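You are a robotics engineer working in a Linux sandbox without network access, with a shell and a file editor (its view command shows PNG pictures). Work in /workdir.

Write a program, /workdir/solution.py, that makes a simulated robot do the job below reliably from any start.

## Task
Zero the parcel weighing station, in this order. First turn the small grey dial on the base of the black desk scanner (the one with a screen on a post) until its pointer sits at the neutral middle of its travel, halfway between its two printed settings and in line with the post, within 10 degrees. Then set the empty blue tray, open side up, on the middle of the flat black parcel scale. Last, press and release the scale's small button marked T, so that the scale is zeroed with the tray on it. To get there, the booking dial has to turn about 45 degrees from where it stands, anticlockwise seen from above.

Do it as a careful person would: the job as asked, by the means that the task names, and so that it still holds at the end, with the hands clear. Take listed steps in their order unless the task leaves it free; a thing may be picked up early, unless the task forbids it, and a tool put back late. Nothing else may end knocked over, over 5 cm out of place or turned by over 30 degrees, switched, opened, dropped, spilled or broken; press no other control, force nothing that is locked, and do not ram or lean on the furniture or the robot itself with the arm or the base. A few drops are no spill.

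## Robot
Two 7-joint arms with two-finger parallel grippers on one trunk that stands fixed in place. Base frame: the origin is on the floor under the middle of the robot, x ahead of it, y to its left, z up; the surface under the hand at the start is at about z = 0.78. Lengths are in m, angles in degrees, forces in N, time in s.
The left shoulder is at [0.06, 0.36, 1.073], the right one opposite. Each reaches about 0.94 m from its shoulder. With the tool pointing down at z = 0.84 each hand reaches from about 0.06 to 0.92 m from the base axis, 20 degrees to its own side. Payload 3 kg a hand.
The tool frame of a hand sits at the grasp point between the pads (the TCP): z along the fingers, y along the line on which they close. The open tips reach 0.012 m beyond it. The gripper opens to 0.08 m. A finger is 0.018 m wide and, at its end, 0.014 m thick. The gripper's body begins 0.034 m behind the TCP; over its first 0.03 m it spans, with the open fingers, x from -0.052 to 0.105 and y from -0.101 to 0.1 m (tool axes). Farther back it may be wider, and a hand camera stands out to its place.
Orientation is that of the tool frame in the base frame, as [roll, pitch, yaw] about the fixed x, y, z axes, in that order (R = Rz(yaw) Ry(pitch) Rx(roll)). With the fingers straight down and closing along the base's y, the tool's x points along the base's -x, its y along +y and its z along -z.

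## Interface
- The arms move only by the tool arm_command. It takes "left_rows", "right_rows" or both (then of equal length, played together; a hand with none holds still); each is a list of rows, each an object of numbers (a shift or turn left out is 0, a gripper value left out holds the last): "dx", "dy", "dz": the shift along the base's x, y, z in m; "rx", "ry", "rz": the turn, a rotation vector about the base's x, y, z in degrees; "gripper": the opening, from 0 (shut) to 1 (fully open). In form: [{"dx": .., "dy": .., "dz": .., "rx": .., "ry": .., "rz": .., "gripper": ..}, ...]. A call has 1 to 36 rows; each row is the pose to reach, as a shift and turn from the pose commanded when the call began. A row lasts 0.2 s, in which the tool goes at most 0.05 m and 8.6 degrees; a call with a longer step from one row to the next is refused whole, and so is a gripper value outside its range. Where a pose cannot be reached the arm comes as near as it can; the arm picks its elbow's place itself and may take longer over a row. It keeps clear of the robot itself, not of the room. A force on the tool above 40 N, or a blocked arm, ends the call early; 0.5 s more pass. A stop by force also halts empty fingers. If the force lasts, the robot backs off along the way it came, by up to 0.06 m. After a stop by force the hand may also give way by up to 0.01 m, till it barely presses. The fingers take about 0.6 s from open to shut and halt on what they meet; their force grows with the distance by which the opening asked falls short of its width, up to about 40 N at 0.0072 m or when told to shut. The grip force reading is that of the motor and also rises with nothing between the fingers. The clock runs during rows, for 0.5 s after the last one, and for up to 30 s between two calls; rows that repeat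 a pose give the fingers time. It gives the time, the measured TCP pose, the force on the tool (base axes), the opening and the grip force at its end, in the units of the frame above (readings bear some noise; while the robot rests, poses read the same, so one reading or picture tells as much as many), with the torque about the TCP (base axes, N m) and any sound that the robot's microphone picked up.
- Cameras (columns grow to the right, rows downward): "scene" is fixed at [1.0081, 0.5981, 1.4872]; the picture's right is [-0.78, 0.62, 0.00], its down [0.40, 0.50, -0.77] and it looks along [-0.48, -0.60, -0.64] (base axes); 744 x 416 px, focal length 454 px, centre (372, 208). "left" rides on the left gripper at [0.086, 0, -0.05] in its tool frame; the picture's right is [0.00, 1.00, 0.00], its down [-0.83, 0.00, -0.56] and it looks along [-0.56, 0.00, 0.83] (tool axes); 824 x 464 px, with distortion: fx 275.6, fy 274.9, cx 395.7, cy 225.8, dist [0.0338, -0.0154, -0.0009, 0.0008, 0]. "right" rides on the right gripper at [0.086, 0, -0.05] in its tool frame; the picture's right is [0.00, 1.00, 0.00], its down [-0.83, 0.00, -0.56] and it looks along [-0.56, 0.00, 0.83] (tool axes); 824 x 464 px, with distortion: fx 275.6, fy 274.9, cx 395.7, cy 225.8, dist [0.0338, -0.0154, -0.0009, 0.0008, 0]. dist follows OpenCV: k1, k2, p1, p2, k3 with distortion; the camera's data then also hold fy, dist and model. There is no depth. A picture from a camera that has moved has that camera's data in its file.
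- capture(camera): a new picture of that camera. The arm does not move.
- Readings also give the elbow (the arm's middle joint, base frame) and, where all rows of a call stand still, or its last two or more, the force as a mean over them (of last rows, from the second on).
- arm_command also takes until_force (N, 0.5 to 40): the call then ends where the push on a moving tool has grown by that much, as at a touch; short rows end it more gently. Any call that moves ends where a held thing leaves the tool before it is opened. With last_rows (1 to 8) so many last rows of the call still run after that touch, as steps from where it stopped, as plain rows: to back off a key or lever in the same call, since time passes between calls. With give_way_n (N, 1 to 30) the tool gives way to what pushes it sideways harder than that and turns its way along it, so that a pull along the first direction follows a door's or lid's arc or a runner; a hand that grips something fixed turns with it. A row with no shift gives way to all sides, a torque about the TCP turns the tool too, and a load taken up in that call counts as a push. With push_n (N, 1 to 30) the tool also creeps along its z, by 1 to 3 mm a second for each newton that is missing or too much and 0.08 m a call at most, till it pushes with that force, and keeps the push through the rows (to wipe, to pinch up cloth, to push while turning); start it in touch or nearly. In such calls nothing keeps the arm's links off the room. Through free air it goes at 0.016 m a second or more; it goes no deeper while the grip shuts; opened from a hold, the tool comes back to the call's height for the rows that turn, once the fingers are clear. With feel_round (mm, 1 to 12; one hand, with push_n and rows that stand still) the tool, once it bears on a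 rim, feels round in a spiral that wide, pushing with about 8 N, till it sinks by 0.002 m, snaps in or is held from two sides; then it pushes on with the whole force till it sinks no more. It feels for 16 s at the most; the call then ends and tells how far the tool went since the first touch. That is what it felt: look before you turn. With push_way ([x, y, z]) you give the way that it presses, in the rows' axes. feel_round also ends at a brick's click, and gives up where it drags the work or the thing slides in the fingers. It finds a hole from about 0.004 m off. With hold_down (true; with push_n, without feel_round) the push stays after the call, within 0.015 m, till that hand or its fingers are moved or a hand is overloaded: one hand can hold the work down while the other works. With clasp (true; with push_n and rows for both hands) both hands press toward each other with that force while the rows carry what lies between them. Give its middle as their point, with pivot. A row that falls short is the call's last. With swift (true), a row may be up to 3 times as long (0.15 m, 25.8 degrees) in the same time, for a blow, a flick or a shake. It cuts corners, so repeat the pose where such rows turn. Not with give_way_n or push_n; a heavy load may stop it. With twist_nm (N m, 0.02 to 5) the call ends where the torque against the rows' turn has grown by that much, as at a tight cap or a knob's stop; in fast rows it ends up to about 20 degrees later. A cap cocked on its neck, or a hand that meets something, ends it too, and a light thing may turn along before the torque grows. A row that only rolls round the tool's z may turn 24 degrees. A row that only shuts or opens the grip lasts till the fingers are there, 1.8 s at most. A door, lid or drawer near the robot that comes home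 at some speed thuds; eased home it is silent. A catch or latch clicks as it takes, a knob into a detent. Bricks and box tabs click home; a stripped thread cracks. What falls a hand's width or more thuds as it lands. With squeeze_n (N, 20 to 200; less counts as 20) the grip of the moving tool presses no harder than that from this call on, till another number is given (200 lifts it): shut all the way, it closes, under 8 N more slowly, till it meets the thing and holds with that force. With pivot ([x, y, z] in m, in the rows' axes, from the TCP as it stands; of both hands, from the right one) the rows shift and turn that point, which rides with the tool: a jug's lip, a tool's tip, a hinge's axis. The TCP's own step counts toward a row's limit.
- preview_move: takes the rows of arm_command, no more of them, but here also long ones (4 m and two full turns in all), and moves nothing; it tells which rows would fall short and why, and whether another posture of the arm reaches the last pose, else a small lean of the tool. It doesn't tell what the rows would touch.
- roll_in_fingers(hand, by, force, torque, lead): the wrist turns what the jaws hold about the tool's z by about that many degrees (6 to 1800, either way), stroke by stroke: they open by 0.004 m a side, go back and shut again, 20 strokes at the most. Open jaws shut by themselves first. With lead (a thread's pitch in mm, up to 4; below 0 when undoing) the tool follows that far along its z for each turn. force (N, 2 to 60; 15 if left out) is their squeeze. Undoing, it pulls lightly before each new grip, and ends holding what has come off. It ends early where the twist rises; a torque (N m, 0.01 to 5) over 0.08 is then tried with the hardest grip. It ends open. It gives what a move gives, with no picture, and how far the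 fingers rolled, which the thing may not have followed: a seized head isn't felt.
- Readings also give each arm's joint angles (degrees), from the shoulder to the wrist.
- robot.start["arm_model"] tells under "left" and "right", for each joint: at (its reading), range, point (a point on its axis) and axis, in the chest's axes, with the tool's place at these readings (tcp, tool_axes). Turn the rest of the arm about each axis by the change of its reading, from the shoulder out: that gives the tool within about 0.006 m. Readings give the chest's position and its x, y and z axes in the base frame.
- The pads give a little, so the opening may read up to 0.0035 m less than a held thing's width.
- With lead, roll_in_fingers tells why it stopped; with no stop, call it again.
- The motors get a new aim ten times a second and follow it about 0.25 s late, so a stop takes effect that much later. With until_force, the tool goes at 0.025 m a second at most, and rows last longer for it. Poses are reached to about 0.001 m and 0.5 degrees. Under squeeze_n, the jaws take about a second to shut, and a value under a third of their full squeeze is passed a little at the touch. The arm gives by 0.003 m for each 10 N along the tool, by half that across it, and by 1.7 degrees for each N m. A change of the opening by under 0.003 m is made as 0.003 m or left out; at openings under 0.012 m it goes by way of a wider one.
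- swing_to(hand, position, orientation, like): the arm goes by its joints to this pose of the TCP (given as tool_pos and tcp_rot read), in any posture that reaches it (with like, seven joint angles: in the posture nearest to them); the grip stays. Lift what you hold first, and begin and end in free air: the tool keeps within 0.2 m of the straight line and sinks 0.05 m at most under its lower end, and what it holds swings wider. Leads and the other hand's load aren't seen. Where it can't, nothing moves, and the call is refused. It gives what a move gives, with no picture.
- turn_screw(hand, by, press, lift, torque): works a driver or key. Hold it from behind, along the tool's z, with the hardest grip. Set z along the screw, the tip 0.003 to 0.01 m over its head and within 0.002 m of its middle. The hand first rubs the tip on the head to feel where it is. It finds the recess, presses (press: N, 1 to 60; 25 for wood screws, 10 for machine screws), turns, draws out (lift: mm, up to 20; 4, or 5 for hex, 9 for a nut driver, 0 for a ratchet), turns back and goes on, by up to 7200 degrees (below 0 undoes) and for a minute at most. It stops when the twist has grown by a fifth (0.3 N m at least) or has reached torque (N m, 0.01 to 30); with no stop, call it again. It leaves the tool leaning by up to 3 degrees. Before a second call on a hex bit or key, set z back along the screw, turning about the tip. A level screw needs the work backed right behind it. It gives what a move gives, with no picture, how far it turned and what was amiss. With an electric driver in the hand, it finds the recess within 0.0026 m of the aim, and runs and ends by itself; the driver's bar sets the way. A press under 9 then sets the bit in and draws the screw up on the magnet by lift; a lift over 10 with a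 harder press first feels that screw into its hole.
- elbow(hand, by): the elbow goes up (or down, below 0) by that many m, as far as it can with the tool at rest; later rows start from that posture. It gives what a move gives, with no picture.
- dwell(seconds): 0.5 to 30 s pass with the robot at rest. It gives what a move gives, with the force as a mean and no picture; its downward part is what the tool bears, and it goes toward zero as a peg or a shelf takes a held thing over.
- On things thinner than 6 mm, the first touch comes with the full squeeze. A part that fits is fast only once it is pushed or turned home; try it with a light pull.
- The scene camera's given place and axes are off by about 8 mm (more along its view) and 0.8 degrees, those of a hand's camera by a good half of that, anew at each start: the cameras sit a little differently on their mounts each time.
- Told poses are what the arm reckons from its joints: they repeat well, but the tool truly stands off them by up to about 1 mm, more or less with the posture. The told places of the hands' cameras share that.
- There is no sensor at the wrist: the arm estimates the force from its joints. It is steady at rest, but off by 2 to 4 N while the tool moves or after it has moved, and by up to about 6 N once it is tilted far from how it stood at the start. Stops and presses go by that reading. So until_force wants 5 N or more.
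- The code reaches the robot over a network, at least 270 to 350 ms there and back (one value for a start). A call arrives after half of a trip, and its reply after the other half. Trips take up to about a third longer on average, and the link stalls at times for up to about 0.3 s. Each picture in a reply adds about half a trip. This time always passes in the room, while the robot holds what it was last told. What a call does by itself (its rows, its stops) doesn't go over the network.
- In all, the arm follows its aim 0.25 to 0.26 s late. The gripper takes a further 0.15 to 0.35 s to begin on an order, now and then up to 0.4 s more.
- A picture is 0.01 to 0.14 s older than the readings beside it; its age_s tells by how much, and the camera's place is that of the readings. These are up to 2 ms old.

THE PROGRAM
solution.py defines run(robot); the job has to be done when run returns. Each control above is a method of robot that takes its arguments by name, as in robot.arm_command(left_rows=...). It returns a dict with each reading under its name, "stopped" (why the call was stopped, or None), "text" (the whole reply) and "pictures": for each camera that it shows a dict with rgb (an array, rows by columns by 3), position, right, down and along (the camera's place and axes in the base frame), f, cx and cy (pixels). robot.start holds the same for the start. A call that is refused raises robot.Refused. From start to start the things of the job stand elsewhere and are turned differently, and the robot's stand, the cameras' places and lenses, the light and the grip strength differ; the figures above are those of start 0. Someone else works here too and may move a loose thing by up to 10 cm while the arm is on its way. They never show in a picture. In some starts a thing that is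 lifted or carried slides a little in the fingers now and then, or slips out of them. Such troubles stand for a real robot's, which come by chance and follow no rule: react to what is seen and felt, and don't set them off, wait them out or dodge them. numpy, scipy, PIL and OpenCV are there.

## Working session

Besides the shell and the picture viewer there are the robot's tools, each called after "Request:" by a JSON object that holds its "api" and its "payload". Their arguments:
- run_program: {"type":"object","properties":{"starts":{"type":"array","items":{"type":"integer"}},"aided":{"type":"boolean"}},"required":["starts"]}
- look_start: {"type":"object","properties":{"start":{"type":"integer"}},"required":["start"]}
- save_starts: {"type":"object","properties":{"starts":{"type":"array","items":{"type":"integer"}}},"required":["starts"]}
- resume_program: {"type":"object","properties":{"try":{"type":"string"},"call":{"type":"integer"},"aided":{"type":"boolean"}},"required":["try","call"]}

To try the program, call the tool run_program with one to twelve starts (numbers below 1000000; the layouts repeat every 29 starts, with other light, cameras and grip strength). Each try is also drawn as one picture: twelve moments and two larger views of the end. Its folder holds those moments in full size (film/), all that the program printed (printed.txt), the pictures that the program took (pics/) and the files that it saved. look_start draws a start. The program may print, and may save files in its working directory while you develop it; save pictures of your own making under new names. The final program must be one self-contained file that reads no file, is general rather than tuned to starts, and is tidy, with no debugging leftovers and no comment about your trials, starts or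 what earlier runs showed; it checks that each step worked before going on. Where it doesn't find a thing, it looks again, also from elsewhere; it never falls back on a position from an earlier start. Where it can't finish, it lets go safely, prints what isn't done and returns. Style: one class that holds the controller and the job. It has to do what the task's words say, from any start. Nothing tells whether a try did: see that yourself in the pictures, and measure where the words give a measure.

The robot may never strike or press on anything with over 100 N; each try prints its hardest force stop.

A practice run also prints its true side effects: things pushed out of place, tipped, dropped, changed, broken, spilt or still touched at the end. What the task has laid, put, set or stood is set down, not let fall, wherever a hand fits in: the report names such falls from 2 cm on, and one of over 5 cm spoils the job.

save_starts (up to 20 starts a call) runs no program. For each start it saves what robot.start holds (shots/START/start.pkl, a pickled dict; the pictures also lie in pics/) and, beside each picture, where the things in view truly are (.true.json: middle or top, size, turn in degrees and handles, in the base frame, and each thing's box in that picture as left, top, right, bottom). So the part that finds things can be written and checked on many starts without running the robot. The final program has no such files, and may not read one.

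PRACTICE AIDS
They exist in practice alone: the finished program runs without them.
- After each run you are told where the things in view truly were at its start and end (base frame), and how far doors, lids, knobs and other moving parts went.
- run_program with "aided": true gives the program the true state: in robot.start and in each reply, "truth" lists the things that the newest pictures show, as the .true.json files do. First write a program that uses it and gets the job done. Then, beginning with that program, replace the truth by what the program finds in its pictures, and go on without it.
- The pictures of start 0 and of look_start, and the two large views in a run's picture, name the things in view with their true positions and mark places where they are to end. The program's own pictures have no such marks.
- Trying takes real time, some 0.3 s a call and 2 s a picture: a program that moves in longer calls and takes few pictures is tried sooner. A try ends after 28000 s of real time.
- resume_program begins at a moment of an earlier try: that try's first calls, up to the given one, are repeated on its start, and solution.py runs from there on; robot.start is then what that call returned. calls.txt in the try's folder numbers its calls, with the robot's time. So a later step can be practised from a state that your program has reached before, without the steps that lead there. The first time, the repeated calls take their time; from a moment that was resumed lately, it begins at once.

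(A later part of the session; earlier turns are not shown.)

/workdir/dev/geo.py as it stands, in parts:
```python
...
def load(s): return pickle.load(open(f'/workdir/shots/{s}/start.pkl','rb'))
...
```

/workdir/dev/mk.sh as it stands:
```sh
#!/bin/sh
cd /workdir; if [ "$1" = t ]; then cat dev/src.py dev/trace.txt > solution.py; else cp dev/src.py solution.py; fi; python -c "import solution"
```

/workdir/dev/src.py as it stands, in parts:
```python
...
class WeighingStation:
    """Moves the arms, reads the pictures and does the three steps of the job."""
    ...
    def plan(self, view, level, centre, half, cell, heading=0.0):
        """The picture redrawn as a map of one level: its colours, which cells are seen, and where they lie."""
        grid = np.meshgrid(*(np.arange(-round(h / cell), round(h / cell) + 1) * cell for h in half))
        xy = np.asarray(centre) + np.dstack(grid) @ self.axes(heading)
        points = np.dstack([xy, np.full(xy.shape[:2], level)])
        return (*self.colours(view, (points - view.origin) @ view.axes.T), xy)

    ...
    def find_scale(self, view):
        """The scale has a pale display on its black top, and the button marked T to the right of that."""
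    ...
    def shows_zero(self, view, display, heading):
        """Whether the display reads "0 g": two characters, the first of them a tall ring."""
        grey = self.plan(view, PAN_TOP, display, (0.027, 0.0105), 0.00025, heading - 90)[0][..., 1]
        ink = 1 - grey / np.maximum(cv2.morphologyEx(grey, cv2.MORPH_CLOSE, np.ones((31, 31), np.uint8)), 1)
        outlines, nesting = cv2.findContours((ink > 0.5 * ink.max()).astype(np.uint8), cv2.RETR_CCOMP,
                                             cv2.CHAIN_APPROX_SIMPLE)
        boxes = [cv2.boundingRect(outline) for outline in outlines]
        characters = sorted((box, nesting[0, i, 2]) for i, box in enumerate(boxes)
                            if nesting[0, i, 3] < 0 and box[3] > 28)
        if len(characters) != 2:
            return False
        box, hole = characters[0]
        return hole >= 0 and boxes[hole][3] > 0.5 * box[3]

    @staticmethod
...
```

```bash
cd /workdir && cat > dev/zero.py <<'E'
import json, glob, numpy as np, cv2, pickle, sys
from types import SimpleNamespace
from PIL import Image
sys.path.insert(0,'/workdir/dev')
import src
S=src.WeighingStation.__new__(src.WeighingStation)
def view(f):
    j=json.load(open(f[:-3]+'json'))
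    rgb=np.array(Image.open(f).convert('RGB'))
    axes=np.array([j['right'],j['down'],j['along']])
    return SimpleNamespace(rgb=cv2.GaussianBlur(rgb.astype(np.float32),(0,0),0.7),lens=j,axes=axes,origin=np.array(j['position']))
out=[]
for run in sorted(glob.glob('/workdir/runs/0*')):
    if int(run.split('/')[-1][:3]) not in (14,15,16,28,34,35): continue
    for f in sorted(glob.glob(run+'/pics/*_left.png'))[6:]:
        j=json.load(open(f[:-3]+'json'))
        if not (abs(j['along'][2]+0.977)<0.01 and j['position'][2]<1.05 and abs(j['right'][1]+1)<0.02): continue
        v=view(f); sc=S.find_scale(v)
        if sc is None: continue
        g=S.plan(v,src.PAN_TOP,sc.display,(0.027,0.0105),0.00025,sc.heading-90)[0][...,1]
        out.append((f,g,sc.zero))
pickle.dump(out,open('/workdir/dev/zero.pkl','wb'))
print(len(out),sum(z for *_,z in out))
E
python dev/zero.py && python - <<'E'
import pickle, numpy as np, cv2
d=pickle.load(open('/workdir/dev/zero.pkl','rb'))
no=[(f,g) for f,g,z in d if not z]
tiles=[cv2.resize(np.clip(g/g.max()*255,0,255).astype(np.uint8)[::-1],(87,34),interpolation=cv2.INTER_AREA) for f,g in no]
while len(tiles)%12: tiles.append(np.zeros((34,87),np.uint8))
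sheet=np.vstack([np.hstack(tiles[i:i+12]) for i in range(0,len(tiles),12)])
g=[g for f,g,z in d if '866025/pics/090' in f][0]
ink=1-g/np.maximum(cv2.morphologyEx(g,cv2.MORPH_CLOSE,np.ones((31,31),np.uint8)),1)
row=np.hstack([(g/g.max()*255).astype(np.uint8)]+[((ink>t*ink.max())*255).astype(np.uint8) for t in (0.4,0.5,0.6)])[::-1]
row=np.pad(row,((4,0),(0,sheet.shape[1]-row.shape[1])))
cv2.imwrite('/workdir/dev/zero.png',np.vstack([sheet,row]))
E
```

```text
226 143
```

View /workdir/dev/zero.png

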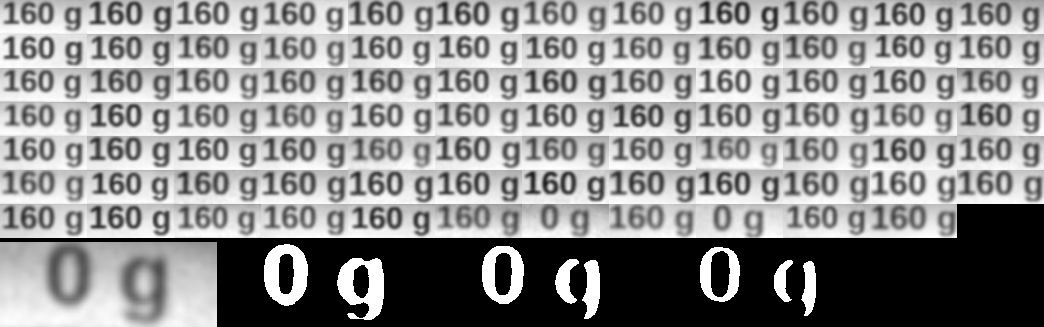

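```bash
cd /workdir && python - <<'E'
s=open('dev/src.py').read()
s=s.replace('''"""Whether the display reads "0 g": two characters, the first of them a tall ring."""''','''"""Whether the display reads "0 g": no other weight begins with a tall, narrow ring."""''')
s=s.replace('''        if len(characters) != 2:
            return False
        box, hole = characters[0]
        return hole >= 0 and boxes[hole][3] > 0.5 * box[3]
''','''        if not characters:
            return False
        (_, _, width, height), hole = characters[0]
        return hole >= 0 and width < height < 2 * boxes[hole][3]
''')
open('dev/src.py','w').write(s)
E
diff dev/src_v4.py dev/src.py; cd dev && python - <<'E'
import pickle, numpy as np, cv2, src, src_v4
d=pickle.load(open('zero.pkl','rb'))
no=[i for i,(f,g,z) in enumerate(d) if not z]
truth=np.array([z for *_,z in d]); truth[[no[78],no[80]]]=True
rng=np.random.default_rng(0)
for blur,noise in ((0,0),(2,0),(3,0),(0,2),(2,2),(3,3)):
    ims=[(cv2.GaussianBlur(g,(0,0),blur) if blur else g)+cv2.GaussianBlur(rng.normal(0,noise*10,g.shape).astype(np.float32),(0,0),3) for f,g,z in d]
    res=[]
    for m in (src_v4,src):
        S=m.WeighingStation.__new__(m.WeighingStation); r=[]
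        for g in ims:
            S.plan=lambda *a,g=g:(np.dstack([g]*3),)
            r.append(bool(S.shows_zero(None,None,0)))
        r=np.array(r); res.append(f"missed {np.sum(truth&~r)}/{truth.sum()} false {np.sum(~truth&r)}/{(~truth).sum()}")
    print(blur,noise,"old:",res[0],"| new:",res[1])
E
```

```text
292c292
<         """Whether the display reads "0 g": two characters, the first of them a tall ring."""
---
>         """Whether the display reads "0 g": no other weight begins with a tall, narrow ring."""
300c300
<         if len(characters) != 2:
---
>         if not characters:
302,303c302,303
<         box, hole = characters[0]
<         return hole >= 0 and boxes[hole][3] > 0.5 * box[3]
---
>         (_, _, width, height), hole = characters[0]
>         return hole >= 0 and width < height < 2 * boxes[hole][3]
0 0 old: missed 2/145 false 0/81 | new: missed 0/145 false 0/81
2 0 old: missed 2/145 false 0/81 | new: missed 0/145 false 0/81
3 0 old: missed 1/145 false 0/81 | new: missed 0/145 false 0/81
0 2 old: missed 1/145 false 0/81 | new: missed 0/145 false 0/81
2 2 old: missed 0/145 false 0/81 | new: missed 0/145 false 0/81
3 3 old: missed 6/145 false 0/81 | new: missed 0/145 false 0/81
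```

```bash
cd /workdir && sh dev/mk.sh && cp dev/src.py dev/src_v5.py && md5sum solution.py && awk 'length>120' solution.py | wc -l
```

```text
b2ded8553236f2dbb315b69b02b3185b  solution.py
0
```

Request:
{"api": "run_program", "payload": {"starts": [167,168,169,170,171,2718,46656,123457,390625,524287,765432,942480]}}

```text
start 167: the program ran to its end; ended at 121 s after 71 calls; force stops 0; side effects: none; picture: runs/038_start167/film.png
truly, at the start (base frame, m): booking dial middle [0.915, 0.18, 0.819], turned to 45.0 degrees (shut -45.0, open 45.0); weighing tray middle [0.341, -0.23, 0.795], turned 169.0 degrees; parcel scale pan top [0.688, 0.18, 0.808], turned -90.0 degrees; parcel scale tare button middle [0.555, 0.099, 0.809], slid to -0.0 (shut 0.0, open 0.002); parcel scale middle [0.67, 0.18, 0.794], turned -90.0 degrees; mailing bag middle [0.565, 0.441, 0.793], turned -164.0 degrees; rubber stamp middle [0.67, -0.03, 0.819], turned -90.0 degrees; ink pad middle [0.643, -0.16, 0.787], turned -90.0 degrees; delivery card middle [0.53, -0.06, 0.78], turned -90.0 degrees; print key middle [0.848, -0.1, 0.858], slid to -0.0 (shut 0.0, open 0.003); ink pad lid middle [0.716, -0.16, 0.784], turned to 178.0 degrees (shut 0.0, open 178.0); printer power switch middle [0.847, -0.02, 0.859], turned to -12.0 degrees (shut -12.0, open 12.0); printer lid latch middle [0.883, -0.105, 0.864], slid to -0.0 (shut 0.0, open 0.006); desk scanner middle [0.839, 0.18, 1.032], turned -90.0 degrees; stained parcel middle [0.34, 0.0, 0.832], turned -90.0 degrees; scanner trigger middle [0.909, -0.25, 0.885], slid to -0.0 (shut 0.0, open 0.004)
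truly, at the end (base frame, m): booking dial middle [0.915, 0.18, 0.819], turned to 2.1 degrees (shut -45.0, open 45.0); weighing tray middle [0.687, 0.181, 0.823], turned 90.0 degrees; parcel scale pan top [0.688, 0.18, 0.808], turned -90.0 degrees; parcel scale tare button middle [0.555, 0.099, 0.809], slid to -0.0 (shut 0.0, open 0.002); parcel scale middle [0.67, 0.18, 0.794], turned -90.0 degrees; rubber stamp middle [0.67, -0.03, 0.819], turned -90.0 degrees; delivery card middle [0.53, -0.06, 0.78], turned -90.0 degrees; stained parcel middle [0.34, 0.0, 0.832], turned -90.0 degrees; mailing bag middle [0.565, 0.441, 0.793], turned -164.0 degrees; printer power switch middle [0.847, -0.02, 0.859], turned to -12.0 degrees (shut -12.0, open 12.0); desk scanner middle [0.839, 0.18, 1.032], turned -90.0 degrees; ink pad middle [0.643, -0.16, 0.787], turned -90.0 degrees; clear key middle [0.925, 0.085, 0.813], slid to -0.0 (shut 0.0, open 0.003); print key middle [0.848, -0.1, 0.858], slid to -0.0 (shut 0.0, open 0.003); scanner power switch middle [0.925, 0.275, 0.814], turned to -12.0 degrees (shut -12.0, open 12.0); ink pad lid middle [0.716, -0.16, 0.784], turned to 178.0 degrees (shut 0.0, open 178.0)
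truly, parts that move: booking dial turns from -45 (shut) to 45 (open) degrees: 45 at the start, 2.1 to 45 on the way, 2.1 at the end; parcel scale tare button slides from 0 (shut) to 2 (open) mm: -0 at the start, -0 to 1.5 on the way, -0 at the end; print key slides from 0 (shut) to 3 (open) mm: -0 at the start, -0 to -0 on the way, -0 at the end; ink pad lid turns from 0 (shut) to 178 (open) degrees: 178 at the start, 178 to 178 on the way, 178 at the end; printer power switch turns from -12 (shut) to 12 (open) degrees: -12 at the start, -12 to -12 on the way, -12 at the end; printer lid latch slides from 0 (shut) to 6 (open) mm: -0 at the start, -0 to -0 on the way, -0 at the end; scanner trigger slides from 0 (shut) to 4 (open) mm: -0 at the start, -0 to -0 on the way, -0 at the end; scanner power switch turns from -12 (shut) to 12 (open) degrees: -12 at the start, -12 to -12 on the way, -12 at the end
The dial's pointer is -2.2 degrees from its middle.
The tray is 2 mm from the middle of the scale, and the display reads 0 g.

start 168: the program ran to its end; ended at 122 s after 71 calls; force stops 0; side effects: none; picture: runs/038_start168/film.png
truly, at the start (base frame, m): booking dial middle [0.965, 0.23, 0.819], turned to 45.0 degrees (shut -45.0, open 45.0); weighing tray middle [0.382, -0.174, 0.795], turned 95.0 degrees; parcel scale pan top [0.738, 0.23, 0.808], turned -90.0 degrees; parcel scale tare button middle [0.605, 0.149, 0.809], slid to -0.0 (shut 0.0, open 0.002); ink pad middle [0.693, -0.11, 0.787], turned -90.0 degrees; mailing bag middle [0.615, 0.491, 0.793], turned -164.0 degrees; delivery card middle [0.58, -0.01, 0.78], turned -90.0 degrees; ink pad lid middle [0.766, -0.11, 0.784], turned to 178.0 degrees (shut 0.0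, open 178.0); parcel scale middle [0.72, 0.23, 0.794], turned -90.0 degrees; rubber stamp middle [0.72, 0.02, 0.819], turned -90.0 degrees; stained parcel middle [0.39, 0.05, 0.832], turned -90.0 degrees; print key middle [0.898, -0.05, 0.858], slid to -0.0 (shut 0.0, open 0.003); scanner trigger middle [0.959, -0.2, 0.885], slid to -0.0 (shut 0.0, open 0.004); printer lid latch middle [0.933, -0.055, 0.864], slid to -0.0 (shut 0.0, open 0.006); hand scanner middle [0.961, -0.2, 0.866], turned -90.0 degrees; desk scanner middle [0.889, 0.23, 1.032], turned -90.0 degrees
truly, at the end (base frame, m): booking dial middle [0.965, 0.23, 0.819], turned to 1.0 degrees (shut -45.0, open 45.0); weighing tray middle [0.738, 0.231, 0.823], turned 89.0 degrees; parcel scale pan top [0.738, 0.23, 0.808], turned -90.0 degrees; parcel scale tare button middle [0.605, 0.149, 0.809], slid to -0.0 (shut 0.0, open 0.002); parcel scale middle [0.72, 0.23, 0.794], turned -90.0 degrees; rubber stamp middle [0.72, 0.02, 0.819], turned -90.0 degrees; delivery card middle [0.58, -0.01, 0.78], turned -90.0 degrees; stained parcel middle [0.39, 0.05, 0.832], turned -90.0 degrees; mailing bag middle [0.615, 0.491, 0.793], turned -164.0 degrees; printer power switch middle [0.897, 0.03, 0.859], turned to -12.0 degrees (shut -12.0, open 12.0); desk scanner middle [0.889, 0.23, 1.032], turned -90.0 degrees; ink pad middle [0.693, -0.11, 0.787], turned -90.0 degrees; clear key middle [0.975, 0.135, 0.813], slid to -0.0 (shut 0.0, open 0.003); print key middle [0.898, -0.05, 0.858], slid to -0.0 (shut 0.0, open 0.003); scanner power switch middle [0.975, 0.325, 0.814], turned to -12.0 degrees (shut -12.0, open 12.0); ink pad lid middle [0.766, -0.11, 0.784], turned to 178.0 degrees (shut 0.0, open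 178.0)
truly, parts that move: booking dial turns from -45 (shut) to 45 (open) degrees: 45 at the start, 1 to 45 on the way, 1 at the end; parcel scale tare button slides from 0 (shut) to 2 (open) mm: -0 at the start, -0 to 1.4 on the way, -0 at the end; ink pad lid turns from 0 (shut) to 178 (open) degrees: 178 at the start, 178 to 178 on the way, 178 at the end; print key slides from 0 (shut) to 3 (open) mm: -0 at the start, -0 to -0 on the way, -0 at the end; scanner trigger slides from 0 (shut) to 4 (open) mm: -0 at the start, -0 to -0 on the way, -0 at the end; printer lid latch slides from 0 (shut) to 6 (open) mm: -0 at the start, -0 to -0 on the way, -0 at the end; printer power switch turns from -12 (shut) to 12 (open) degrees: -12 at the start, -12 to -12 on the way, -12 at the end; scanner power switch turns from -12 (shut) to 12 (open) degrees: -12 at the start, -12 to -12 on the way, -12 at the end
The dial's pointer is -0.8 degrees from its middle.
The tray is 1 mm from the middle of the scale, and the display reads 0 g.

start 169: the program ran to its end; ended at 123 s after 72 calls; force stops 0; side effects: none; picture: runs/038_start169/film.png
truly, at the start (base frame, m): booking dial middle [0.915, 0.18, 0.819], turned to 45.0 degrees (shut -45.0, open 45.0); weighing tray middle [0.3, -0.234, 0.795], turned 113.0 degrees; parcel scale pan top [0.688, 0.18, 0.808], turned -90.0 degrees; parcel scale tare button middle [0.555, 0.099, 0.809], slid to -0.0 (shut 0.0, open 0.002); ink pad middle [0.643, -0.16, 0.787], turned -90.0 degrees; ink pad lid middle [0.716, -0.16, 0.784], turned to 178.0 degrees (shut 0.0, open 178.0); rubber stamp middle [0.67, -0.03, 0.819], turned -90.0 degrees; delivery card middle [0.53, -0.06, 0.78], turned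 -90.0 degrees; print key middle [0.848, -0.1, 0.858], slid to -0.0 (shut 0.0, open 0.003); scanner trigger middle [0.909, -0.25, 0.885], slid to -0.0 (shut 0.0, open 0.004); printer lid latch middle [0.883, -0.105, 0.864], slid to -0.0 (shut 0.0, open 0.006); hand scanner middle [0.911, -0.25, 0.866], turned -90.0 degrees; parcel scale middle [0.67, 0.18, 0.794], turned -90.0 degrees; printer power switch middle [0.847, -0.02, 0.859], turned to -12.0 degrees (shut -12.0, open 12.0); mailing bag middle [0.565, 0.441, 0.793], turned -164.0 degrees; stained parcel middle [0.34, 0.0, 0.832], turned -90.0 degrees
truly, at the end (base frame, m): booking dial middle [0.915, 0.18, 0.819], turned to -1.0 degrees (shut -45.0, open 45.0); weighing tray middle [0.688, 0.18, 0.823], turned 90.0 degrees; parcel scale pan top [0.688, 0.18, 0.808], turned -90.0 degrees; parcel scale tare button middle [0.555, 0.099, 0.809], slid to -0.0 (shut 0.0, open 0.002); parcel scale middle [0.67, 0.18, 0.794], turned -90.0 degrees; rubber stamp middle [0.67, -0.03, 0.819], turned -90.0 degrees; delivery card middle [0.53, -0.06, 0.78], turned -90.0 degrees; stained parcel middle [0.34, 0.0, 0.832], turned -90.0 degrees; mailing bag middle [0.565, 0.441, 0.793], turned -164.0 degrees; printer power switch middle [0.847, -0.02, 0.859], turned to -12.0 degrees (shut -12.0, open 12.0); desk scanner middle [0.839, 0.18, 1.032], turned -90.0 degrees; ink pad middle [0.643, -0.16, 0.787], turned -90.0 degrees; clear key middle [0.925, 0.085, 0.813], slid to -0.0 (shut 0.0, open 0.003); print key middle [0.848, -0.1, 0.858], slid to -0.0 (shut 0.0, open 0.003); scanner power switch middle [0.925, 0.275, 0.814], turned to -12.0 degrees (shut -12.0, open 12.0); ink pad lid middle [0.716, -0.16, 0.784],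 turned to 178.0 degrees (shut 0.0, open 178.0)
truly, parts that move: booking dial turns from -45 (shut) to 45 (open) degrees: 45 at the start, -1 to 45 on the way, -1 at the end; parcel scale tare button slides from 0 (shut) to 2 (open) mm: -0 at the start, -0 to 1.5 on the way, -0 at the end; ink pad lid turns from 0 (shut) to 178 (open) degrees: 178 at the start, 178 to 178 on the way, 178 at the end; print key slides from 0 (shut) to 3 (open) mm: -0 at the start, -0 to -0 on the way, -0 at the end; scanner trigger slides from 0 (shut) to 4 (open) mm: -0 at the start, -0 to -0 on the way, -0 at the end; printer lid latch slides from 0 (shut) to 6 (open) mm: -0 at the start, -0 to -0 on the way, -0 at the end; printer power switch turns from -12 (shut) to 12 (open) degrees: -12 at the start, -12 to -12 on the way, -12 at the end; scanner power switch turns from -12 (shut) to 12 (open) degrees: -12 at the start, -12 to -12 on the way, -12 at the end
The dial's pointer is 0.3 degrees from its middle.
The tray is 2 mm from the middle of the scale, and the display reads 0 g.

start 170: the program ran to its end; ended at 161 s after 85 calls; force stops 0; side effects: none; picture: runs/038_start170/film.png
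truly, at the start (base frame, m): booking dial middle [0.965, 0.18, 0.819], turned to 45.0 degrees (shut -45.0, open 45.0); weighing tray middle [0.335, -0.194, 0.795], turned -164.0 degrees; parcel scale pan top [0.738, 0.18, 0.808], turned -90.0 degrees; parcel scale tare button middle [0.605, 0.099, 0.809], slid to -0.0 (shut 0.0, open 0.002); stained parcel middle [0.39, 0.0, 0.832], turned -90.0 degrees; delivery card middle [0.58, -0.06, 0.78], turned -90.0 degrees; rubber stamp middle [0.72, -0.03, 0.819], turned -90.0 degrees; ink pad middle [0.693, -0.16, 0.787], turned -90.0 degrees; ink pad lid middle [0.766, -0.16, 0.784], turned to 178.0 degrees (shut 0.0, open 178.0); mailing bag middle [0.615, 0.441, 0.793], turned -164.0 degrees; parcel scale middle [0.72, 0.18, 0.794], turned -90.0 degrees
truly, at the end (base frame, m): booking dial middle [0.965, 0.18, 0.819], turned to 1.2 degrees (shut -45.0, open 45.0); weighing tray middle [0.74, 0.18, 0.823], turned 90.0 degrees; parcel scale pan top [0.738, 0.18, 0.808], turned -90.0 degrees; parcel scale tare button middle [0.605, 0.099, 0.809], slid to -0.0 (shut 0.0, open 0.002); parcel scale middle [0.72, 0.18, 0.794], turned -90.0 degrees; rubber stamp middle [0.72, -0.03, 0.819], turned -90.0 degrees; delivery card middle [0.58, -0.06, 0.78], turned -90.0 degrees; stained parcel middle [0.39, 0.0, 0.832], turned -90.0 degrees; mailing bag middle [0.615, 0.441, 0.793], turned -164.0 degrees; printer power switch middle [0.897, -0.02, 0.859], turned to -12.0 degrees (shut -12.0, open 12.0); desk scanner middle [0.889, 0.18, 1.032], turned -90.0 degrees; ink pad middle [0.693, -0.16, 0.787], turned -90.0 degrees; clear key middle [0.975, 0.085, 0.813], slid to -0.0 (shut 0.0, open 0.003); print key middle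 [0.898, -0.1, 0.858], slid to -0.0 (shut 0.0, open 0.003); ink pad lid middle [0.766, -0.16, 0.784], turned to 178.0 degrees (shut 0.0, open 178.0); scanner power switch middle [0.975, 0.275, 0.814], turned to -12.0 degrees (shut -12.0, open 12.0)
truly, parts that move: booking dial turns from -45 (shut) to 45 (open) degrees: 45 at the start, 1.2 to 45 on the way, 1.2 at the end; parcel scale tare button slides from 0 (shut) to 2 (open) mm: -0 at the start, -0 to 1.4 on the way, -0 at the end; ink pad lid turns from 0 (shut) to 178 (open) degrees: 178 at the start, 178 to 178 on the way, 178 at the end; printer power switch turns from -12 (shut) to 12 (open) degrees: -12 at the start, -12 to -12 on the way, -12 at the end; scanner power switch turns from -12 (shut) to 12 (open) degrees: -12 at the start, -12 to -12 on the way, -12 at the end; clear key slides from 0 (shut) to 3 (open) mm: -0 at the start, -0 to -0 on the way, -0 at the end; print key slides from 0 (shut) to 3 (open) mm: -0 at the start, -0 to -0 on the way, -0 at the end; printer lid latch slides from 0 (shut) to 6 (open) mm: -0 at the start, -0 to -0 on the way, -0 at the end
The dial's pointer is -1.5 degrees from its middle.
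The tray is 1 mm from the middle of the scale, and the display reads 0 g.

start 171: the program ran to its end; ended at 128 s after 71 calls; force stops 0; side effects: none; picture: runs/038_start171/film.png
truly, at the start (base frame, m): booking dial middle [0.915, 0.18, 0.819], turned to 45.0 degrees (shut -45.0, open 45.0); weighing tray middle [0.29, -0.223, 0.795], turned -156.0 degrees; parcel scale pan top [0.688, 0.18, 0.808], turned -90.0 degrees; parcel scale tare button middle [0.555, 0.099, 0.809], slid to -0.0 (shut 0.0, open 0.002); rubber stamp middle [0.67, -0.03, 0.819], turned -90.0 degrees; delivery card middle [0.53, -0.06, 0.78], turned -90.0 degrees; ink pad middle [0.644, -0.16, 0.787], turned -90.0 degrees; parcel scale middle [0.67, 0.18, 0.794], turned -90.0 degrees; mailing bag middle [0.565, 0.441, 0.793], turned -164.0 degrees; ink pad lid middle [0.716, -0.16, 0.784], turned to 178.0 degrees (shut 0.0, open 178.0); stained parcel middle [0.34, 0.0, 0.832], turned -90.0 degrees; print key middle [0.848, -0.1, 0.858], slid to -0.0 (shut 0.0, open 0.003); printer power switch middle [0.847, -0.02, 0.859], turned to -12.0 degrees (shut -12.0, open 12.0); printer lid latch middle [0.883, -0.105, 0.864], slid to -0.0 (shut 0.0, open 0.006); scanner trigger middle [0.909, -0.25, 0.885], slid to -0.0 (shut 0.0, open 0.004)
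truly, at the end (base frame, m): booking dial middle [0.915, 0.18, 0.819], turned to -0.7 degrees (shut -45.0, open 45.0); weighing tray middle [0.689, 0.176, 0.823], turned 90.0 degrees; parcel scale pan top [0.688, 0.18, 0.808], turned -90.0 degrees; parcel scale tare button middle [0.555, 0.099, 0.809], slid to -0.0 (shut 0.0, open 0.002); parcel scale middle [0.67, 0.18, 0.794], turned -90.0 degrees; rubber stamp middle [0.67, -0.03, 0.819], turned -90.0 degrees; delivery card middle [0.53, -0.06, 0.78], turned -90.0 degrees; stained parcel middle [0.34, 0.0, 0.832], turned -90.0 degrees; mailing bag middle [0.565, 0.441, 0.793], turned -164.0 degrees; printer power switch middle [0.847, -0.02, 0.859], turned to -12.0 degrees (shut -12.0, open 12.0); desk scanner middle [0.839, 0.18, 1.032], turned -90.0 degrees; ink pad middle [0.644, -0.16, 0.787], turned -90.0 degrees; clear key middle [0.925, 0.085, 0.813], slid to -0.0 (shut 0.0, open 0.003); print key middle [0.848, -0.1, 0.858], slid to -0.0 (shut 0.0, open 0.003); ink pad lid middle [0.716, -0.16, 0.784], turned to 178.0 degrees (shut 0.0, open 178.0); scanner power switch middle [0.924, 0.275, 0.814], turned to -12.0 degrees (shut -12.0, open 12.0)
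truly, parts that move: booking dial turns from -45 (shut) to 45 (open) degrees: 45 at the start, -0.7 to 45 on the way, -0.7 at the end; parcel scale tare button slides from 0 (shut) to 2 (open) mm: -0 at the start, -0 to 1.5 on the way, -0 at the end; ink pad lid turns from 0 (shut) to 178 (open) degrees: 178 at the start, 178 to 178 on the way, 178 at the end; print key slides from 0 (shut) to 3 (open) mm: -0 at the start, -0 to -0 on the way, -0 at the end; printer power switch turns from -12 (shut) to 12 (open) degrees: -12 at the start, -12 to -12 on the way, -12 at the end; printer lid latch slides from 0 (shut) to 6 (open) mm: -0 at the start, -0 to -0 on the way, -0 at the end; scanner trigger slides from 0 (shut) to 4 (open) mm: -0 at the start, -0 to -0 on the way, -0 at the end; scanner power switch turns from -12 (shut) to 12 (open) degrees: -12 at the start, -12 to -12 on the way, -12 at the end
The dial's pointer is 0.8 degrees from its middle.
The tray is 5 mm from the middle of the scale, and the display reads 0 g.

start 2718: the program ran to its end; ended at 125 s after 71 calls; force stops 0; side effects: none; picture: runs/038_start2718/film.png
truly, at the start (base frame, m): booking dial middle [0.965, 0.23, 0.819], turned to 45.0 degrees (shut -45.0, open 45.0); weighing tray middle [0.335, -0.172, 0.795], turned -175.0 degrees; parcel scale pan top [0.738, 0.23, 0.808], turned -90.0 degrees; parcel scale tare button middle [0.605, 0.149, 0.809], slid to -0.0 (shut 0.0, open 0.002); ink pad middle [0.693, -0.11, 0.787], turned -90.0 degrees; ink pad lid middle [0.766, -0.11, 0.784], turned to 178.0 degrees (shut 0.0, open 178.0); rubber stamp middle [0.72, 0.02, 0.819], turned -90.0 degrees; delivery card middle [0.58, -0.01, 0.78], turned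 -90.0 degrees; print key middle [0.898, -0.05, 0.858], slid to -0.0 (shut 0.0, open 0.003); mailing bag middle [0.615, 0.491, 0.793], turned -164.0 degrees; printer lid latch middle [0.933, -0.055, 0.864], slid to -0.0 (shut 0.0, open 0.006); scanner trigger middle [0.959, -0.2, 0.885], slid to -0.0 (shut 0.0, open 0.004); printer power switch middle [0.897, 0.03, 0.859], turned to -12.0 degrees (shut -12.0, open 12.0); hand scanner middle [0.961, -0.2, 0.866], turned -90.0 degrees; stained parcel middle [0.39, 0.05, 0.832], turned -90.0 degrees; parcel scale middle [0.72, 0.23, 0.794], turned -90.0 degrees
truly, at the end (base frame, m): booking dial middle [0.965, 0.23, 0.819], turned to 2.3 degrees (shut -45.0, open 45.0); weighing tray middle [0.747, 0.229, 0.823], turned 91.0 degrees; parcel scale pan top [0.738, 0.23, 0.808], turned -90.0 degrees; parcel scale tare button middle [0.605, 0.149, 0.809], slid to -0.0 (shut 0.0, open 0.002); parcel scale middle [0.72, 0.23, 0.794], turned -90.0 degrees; rubber stamp middle [0.72, 0.02, 0.819], turned -90.0 degrees; delivery card middle [0.58, -0.01, 0.78], turned -90.0 degrees; stained parcel middle [0.39, 0.05, 0.832], turned -90.0 degrees; mailing bag middle [0.615, 0.491, 0.793], turned -164.0 degrees; printer power switch middle [0.897, 0.03, 0.859], turned to -12.0 degrees (shut -12.0, open 12.0); desk scanner middle [0.889, 0.23, 1.032], turned -90.0 degrees; ink pad middle [0.693, -0.11, 0.787], turned -90.0 degrees; clear key middle [0.975, 0.135, 0.813], slid to -0.0 (shut 0.0, open 0.003); print key middle [0.898, -0.05, 0.858], slid to -0.0 (shut 0.0, open 0.003); ink pad lid middle [0.766, -0.11, 0.784], turned to 178.0 degrees (shut 0.0, open 178.0); label printer middle [0.946, -0.01, 0.82], turned -90.0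 degrees
truly, parts that move: booking dial turns from -45 (shut) to 45 (open) degrees: 45 at the start, 2.3 to 45 on the way, 2.3 at the end; parcel scale tare button slides from 0 (shut) to 2 (open) mm: -0 at the start, -0 to 1.7 on the way, -0 at the end; ink pad lid turns from 0 (shut) to 178 (open) degrees: 178 at the start, 178 to 178 on the way, 178 at the end; print key slides from 0 (shut) to 3 (open) mm: -0 at the start, -0 to -0 on the way, -0 at the end; printer lid latch slides from 0 (shut) to 6 (open) mm: -0 at the start, -0 to -0 on the way, -0 at the end; scanner trigger slides from 0 (shut) to 4 (open) mm: -0 at the start, -0 to -0 on the way, -0 at the end; printer power switch turns from -12 (shut) to 12 (open) degrees: -12 at the start, -12 to -12 on the way, -12 at the end; scanner power switch turns from -12 (shut) to 12 (open) degrees: -12 at the start, -12 to -12 on the way, -12 at the end
The dial's pointer is -2.7 degrees from its middle.
The tray is 7 mm from the middle of the scale, and the display reads 0 g.

start 46656: the program ran to its end; ended at 120 s after 72 calls; force stops 0; side effects: none; picture: runs/038_start46656/film.png
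truly, at the start (base frame, m): booking dial middle [0.915, 0.18, 0.819], turned to 45.0 degrees (shut -45.0, open 45.0); weighing tray middle [0.3, -0.234, 0.795], turned 113.0 degrees; parcel scale pan top [0.688, 0.18, 0.808], turned -90.0 degrees; parcel scale tare button middle [0.555, 0.099, 0.809], slid to -0.0 (shut 0.0, open 0.002); mailing bag middle [0.565, 0.441, 0.793], turned -164.0 degrees; parcel scale middle [0.67, 0.18, 0.794], turned -90.0 degrees; scanner trigger middle [0.909, -0.25, 0.885], slid to -0.0 (shut 0.0, open 0.004); ink pad middle [0.643, -0.16, 0.787], turned -90.0 degrees; hand scanner middle [0.911, -0.25, 0.866], turned -90.0 degrees; stained parcel middle [0.34, 0.0, 0.832], turned -90.0 degrees; print key middle [0.848, -0.1, 0.858], slid to -0.0 (shut 0.0, open 0.003); ink pad lid middle [0.716, -0.16, 0.784], turned to 178.0 degrees (shut 0.0, open 178.0); printer lid latch middle [0.883, -0.105, 0.864], slid to -0.0 (shut 0.0, open 0.006); rubber stamp middle [0.67, -0.03, 0.819], turned -90.0 degrees; printer power switch middle [0.847, -0.02, 0.859], turned to -12.0 degrees (shut -12.0, open 12.0); delivery card middle [0.53, -0.06, 0.78], turned -90.0 degrees
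truly, at the end (base frame, m): booking dial middle [0.915, 0.18, 0.819], turned to 0.0 degrees (shut -45.0, open 45.0); weighing tray middle [0.688, 0.181, 0.823], turned 90.0 degrees; parcel scale pan top [0.688, 0.18, 0.808], turned -90.0 degrees; parcel scale tare button middle [0.555, 0.099, 0.809], slid to -0.0 (shut 0.0, open 0.002); parcel scale middle [0.67, 0.18, 0.794], turned -90.0 degrees; rubber stamp middle [0.67, -0.03, 0.819], turned -90.0 degrees; delivery card middle [0.53, -0.06, 0.78], turned -90.0 degrees; stained parcel middle [0.34, 0.0, 0.832], turned -90.0 degrees; mailing bag middle [0.565, 0.441, 0.793], turned -164.0 degrees; printer power switch middle [0.847, -0.02, 0.859], turned to -12.0 degrees (shut -12.0, open 12.0); desk scanner middle [0.839, 0.18, 1.032], turned -90.0 degrees; ink pad middle [0.643, -0.16, 0.787], turned -90.0 degrees; print key middle [0.848, -0.1, 0.858], slid to -0.0 (shut 0.0, open 0.003); ink pad lid middle [0.716, -0.16, 0.784], turned to 178.0 degrees (shut 0.0, open 178.0); label printer middle [0.896, -0.06, 0.82], turned -90.0 degrees; mailing bag middle [0.829, 0.432, 0.796], turned -104.0 degrees
truly, parts that move: booking dial turns from -45 (shut) to 45 (open) degrees: 45 at the start, 0 to 45 on the way, 0 at the end; parcel scale tare button slides from 0 (shut) to 2 (open) mm: -0 at the start, -0 to 1.4 on the way, -0 at the end; scanner trigger slides from 0 (shut) to 4 (open) mm: -0 at the start, -0 to -0 on the way, -0 at the end; print key slides from 0 (shut) to 3 (open) mm: -0 at the start, -0 to -0 on the way, -0 at the end; ink pad lid turns from 0 (shut) to 178 (open) degrees: 178 at the start, 178 to 178 on the way, 178 at the end; printer lid latch slides from 0 (shut) to 6 (open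) mm: -0 at the start, -0 to -0 on the way, -0 at the end; printer power switch turns from -12 (shut) to 12 (open) degrees: -12 at the start, -12 to -12 on the way, -12 at the end; scanner power switch turns from -12 (shut) to 12 (open) degrees: -12 at the start, -12 to -12 on the way, -12 at the end
The dial's pointer is -0.1 degrees from its middle.
The tray is 1 mm from the middle of the scale, and the display reads 0 g.

start 123457: the program ran to its end; ended at 125 s after 71 calls; force stops 0; side effects: none; picture: runs/038_start123457/film.png
truly, at the start (base frame, m): booking dial middle [0.915, 0.23, 0.819], turned to 45.0 degrees (shut -45.0, open 45.0); weighing tray middle [0.287, -0.166, 0.795], turned -53.0 degrees; parcel scale pan top [0.688, 0.23, 0.808], turned -90.0 degrees; parcel scale tare button middle [0.555, 0.149, 0.809], slid to -0.0 (shut 0.0, open 0.002); parcel scale middle [0.67, 0.23, 0.794], turned -90.0 degrees; mailing bag middle [0.565, 0.491, 0.793], turned -164.0 degrees; ink pad middle [0.643, -0.11, 0.787], turned -90.0 degrees; delivery card middle [0.53, -0.01, 0.78], turned -90.0 degrees; rubber stamp middle [0.67, 0.02, 0.819], turned -90.0 degrees; stained parcel middle [0.34, 0.05, 0.832], turned -90.0 degrees; ink pad lid middle [0.716, -0.11, 0.784], turned to 178.0 degrees (shut 0.0, open 178.0); print key middle [0.848, -0.05, 0.858], slid to -0.0 (shut 0.0, open 0.003); desk scanner middle [0.839, 0.23, 1.032], turned -90.0 degrees; printer power switch middle [0.847, 0.03, 0.859], turned to -12.0 degrees (shut -12.0, open 12.0); printer lid latch middle [0.883, -0.055, 0.864], slid to -0.0 (shut 0.0, open 0.006)
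truly, at the end (base frame, m): booking dial middle [0.915, 0.23, 0.819], turned to 0.4 degrees (shut -45.0, open 45.0); weighing tray middle [0.688, 0.235, 0.823], turned -89.0 degrees; parcel scale pan top [0.688, 0.23, 0.808], turned -90.0 degrees; parcel scale tare button middle [0.555, 0.149, 0.809], slid to -0.0 (shut 0.0, open 0.002); parcel scale middle [0.67, 0.23, 0.794], turned -90.0 degrees; rubber stamp middle [0.67, 0.02, 0.819], turned -90.0 degrees; delivery card middle [0.53, -0.01, 0.78], turned -90.0 degrees; stained parcel middle [0.34, 0.05, 0.832], turned -90.0 degrees; mailing bag middle [0.565, 0.491, 0.793], turned -164.0 degrees; printer power switch middle [0.847, 0.03, 0.859], turned to -12.0 degrees (shut -12.0, open 12.0); desk scanner middle [0.839, 0.23, 1.032], turned -90.0 degrees; ink pad middle [0.643, -0.11, 0.787], turned -90.0 degrees; clear key middle [0.925, 0.135, 0.813], slid to -0.0 (shut 0.0, open 0.003); print key middle [0.848, -0.05, 0.858], slid to -0.0 (shut 0.0, open 0.003); ink pad lid middle [0.716, -0.11, 0.784], turned to 178.0 degrees (shut 0.0, open 178.0); scanner power switch middle [0.925, 0.325, 0.814], turned to -12.0 degrees (shut -12.0, open 12.0)
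truly, parts that move: booking dial turns from -45 (shut) to 45 (open) degrees: 45 at the start, 0.4 to 45 on the way, 0.4 at the end; parcel scale tare button slides from 0 (shut) to 2 (open) mm: -0 at the start, -0 to 1.4 on the way, -0 at the end; ink pad lid turns from 0 (shut) to 178 (open) degrees: 178 at the start, 178 to 178 on the way, 178 at the end; print key slides from 0 (shut) to 3 (open) mm: -0 at the start, -0 to -0 on the way, -0 at the end; printer power switch turns from -12 (shut) to 12 (open) degrees: -12 at the start, -12 to -12 on the way, -12 at the end; printer lid latch slides from 0 (shut) to 6 (open) mm: -0 at the start, -0 to -0 on the way, -0 at the end; clear key slides from 0 (shut) to 3 (open) mm: -0 at the start, -0 to -0 on the way, -0 at the end; scanner power switch turns from -12 (shut) to 12 (open) degrees: -12 at the start, -12 to -12 on the way, -12 at the end
The dial's pointer is -0.2 degrees from its middle.
The tray is 5 mm from the middle of the scale, and the display reads 0 g.

start 390625: the program ran to its end; ended at 166 s after 93 calls; force stops 0; side effects: none; picture: runs/038_start390625/film.png
truly, at the start (base frame, m): booking dial middle [0.915, 0.18, 0.819], turned to 45.0 degrees (shut -45.0, open 45.0); weighing tray middle [0.3, -0.234, 0.795], turned 113.0 degrees; parcel scale pan top [0.688, 0.18, 0.808], turned -90.0 degrees; parcel scale tare button middle [0.555, 0.099, 0.809], slid to -0.0 (shut 0.0, open 0.002); delivery card middle [0.53, -0.06, 0.78], turned -90.0 degrees; rubber stamp middle [0.67, -0.03, 0.819], turned -90.0 degrees; ink pad middle [0.644, -0.16, 0.787], turned -90.0 degrees; parcel scale middle [0.67, 0.18, 0.794], turned -90.0 degrees; mailing bag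 middle [0.565, 0.441, 0.793], turned -164.0 degrees; stained parcel middle [0.34, 0.0, 0.832], turned -90.0 degrees; ink pad lid middle [0.716, -0.16, 0.784], turned to 178.0 degrees (shut 0.0, open 178.0); print key middle [0.848, -0.1, 0.858], slid to -0.0 (shut 0.0, open 0.003); printer power switch middle [0.847, -0.02, 0.859], turned to -12.0 degrees (shut -12.0, open 12.0); printer lid latch middle [0.883, -0.105, 0.864], slid to -0.0 (shut 0.0, open 0.006); desk scanner middle [0.839, 0.18, 1.032], turned -90.0 degrees
truly, at the end (base frame, m): booking dial middle [0.915, 0.18, 0.819], turned to 1.0 degrees (shut -45.0, open 45.0); weighing tray middle [0.687, 0.181, 0.823], turned 90.0 degrees; parcel scale pan top [0.688, 0.18, 0.808], turned -90.0 degrees; parcel scale tare button middle [0.555, 0.099, 0.809], slid to -0.0 (shut 0.0, open 0.002); parcel scale middle [0.67, 0.18, 0.794], turned -90.0 degrees; rubber stamp middle [0.67, -0.03, 0.819], turned -90.0 degrees; delivery card middle [0.53, -0.06, 0.78], turned -90.0 degrees; stained parcel middle [0.34, 0.0, 0.832], turned -90.0 degrees; mailing bag middle [0.565, 0.441, 0.793], turned -164.0 degrees; printer power switch middle [0.847, -0.02, 0.859], turned to -12.0 degrees (shut -12.0, open 12.0); desk scanner middle [0.839, 0.18, 1.032], turned -90.0 degrees; ink pad middle [0.644, -0.16, 0.787], turned -90.0 degrees; clear key middle [0.925, 0.085, 0.813], slid to -0.0 (shut 0.0, open 0.003); print key middle [0.848, -0.1, 0.858], slid to -0.0 (shut 0.0, open 0.003); scanner power switch middle [0.924, 0.275, 0.814], turned to -12.0 degrees (shut -12.0, open 12.0); ink pad lid middle [0.716, -0.16, 0.784], turned to 178.0 degrees (shut 0.0, open 178.0)
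truly, parts that move: booking dial turns from -45 (shut) to 45 (open) degrees: 45 at the start, 0.9 to 45 on the way, 1 at the end; parcel scale tare button slides from 0 (shut) to 2 (open) mm: -0 at the start, -0 to 1.6 on the way, -0 at the end; ink pad lid turns from 0 (shut) to 178 (open) degrees: 178 at the start, 178 to 178 on the way, 178 at the end; print key slides from 0 (shut) to 3 (open) mm: -0 at the start, -0 to -0 on the way, -0 at the end; printer power switch turns from -12 (shut) to 12 (open) degrees: -12 at the start, -12 to -12 on the way, -12 at the end; printer lid latch slides from 0 (shut) to 6 (open) mm: -0 at the start, -0 to -0 on the way, -0 at the end; scanner power switch turns from -12 (shut) to 12 (open) degrees: -12 at the start, -12 to -12 on the way, -12 at the end; clear key slides from 0 (shut) to 3 (open) mm: -0 at the start, -0 to -0 on the way, -0 at the end
The dial's pointer is -0.7 degrees from its middle.
The tray has moved on the scale.
The tray is 2 mm from the middle of the scale, and the display reads 0 g.

start 524287: the program ran to its end; ended at 124 s after 70 calls; force stops 0; side effects: none; picture: runs/038_start524287/film.png
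truly, at the start (base frame, m): booking dial middle [0.965, 0.18, 0.819], turned to 45.0 degrees (shut -45.0, open 45.0); weighing tray middle [0.335, -0.194, 0.795], turned -164.0 degrees; parcel scale pan top [0.738, 0.18, 0.808], turned -90.0 degrees; parcel scale tare button middle [0.605, 0.099, 0.809], slid to -0.0 (shut 0.0, open 0.002); ink pad middle [0.693, -0.16, 0.787], turned -90.0 degrees; delivery card middle [0.58, -0.06, 0.78], turned -90.0 degrees; ink pad lid middle [0.766, -0.16, 0.784], turned to 178.0 degrees (shut 0.0, open 178.0); rubber stamp middle [0.72, -0.03, 0.819], turned -90.0 degrees; print key middle [0.898, -0.1, 0.858], slid to -0.0 (shut 0.0, open 0.003); mailing bag middle [0.615, 0.441, 0.793], turned -164.0 degrees; stained parcel middle [0.39, 0.0, 0.832], turned -90.0 degrees; scanner trigger middle [0.959, -0.25, 0.885], slid to -0.0 (shut 0.0, open 0.004); printer lid latch middle [0.933, -0.105, 0.864], slid to -0.0 (shut 0.0, open 0.006); parcel scale middle [0.72, 0.18, 0.794], turned -90.0 degrees; printer power switch middle [0.897, -0.02, 0.859], turned to -12.0 degrees (shut -12.0, open 12.0); hand scanner middle [0.961, -0.25, 0.866], turned -90.0 degrees
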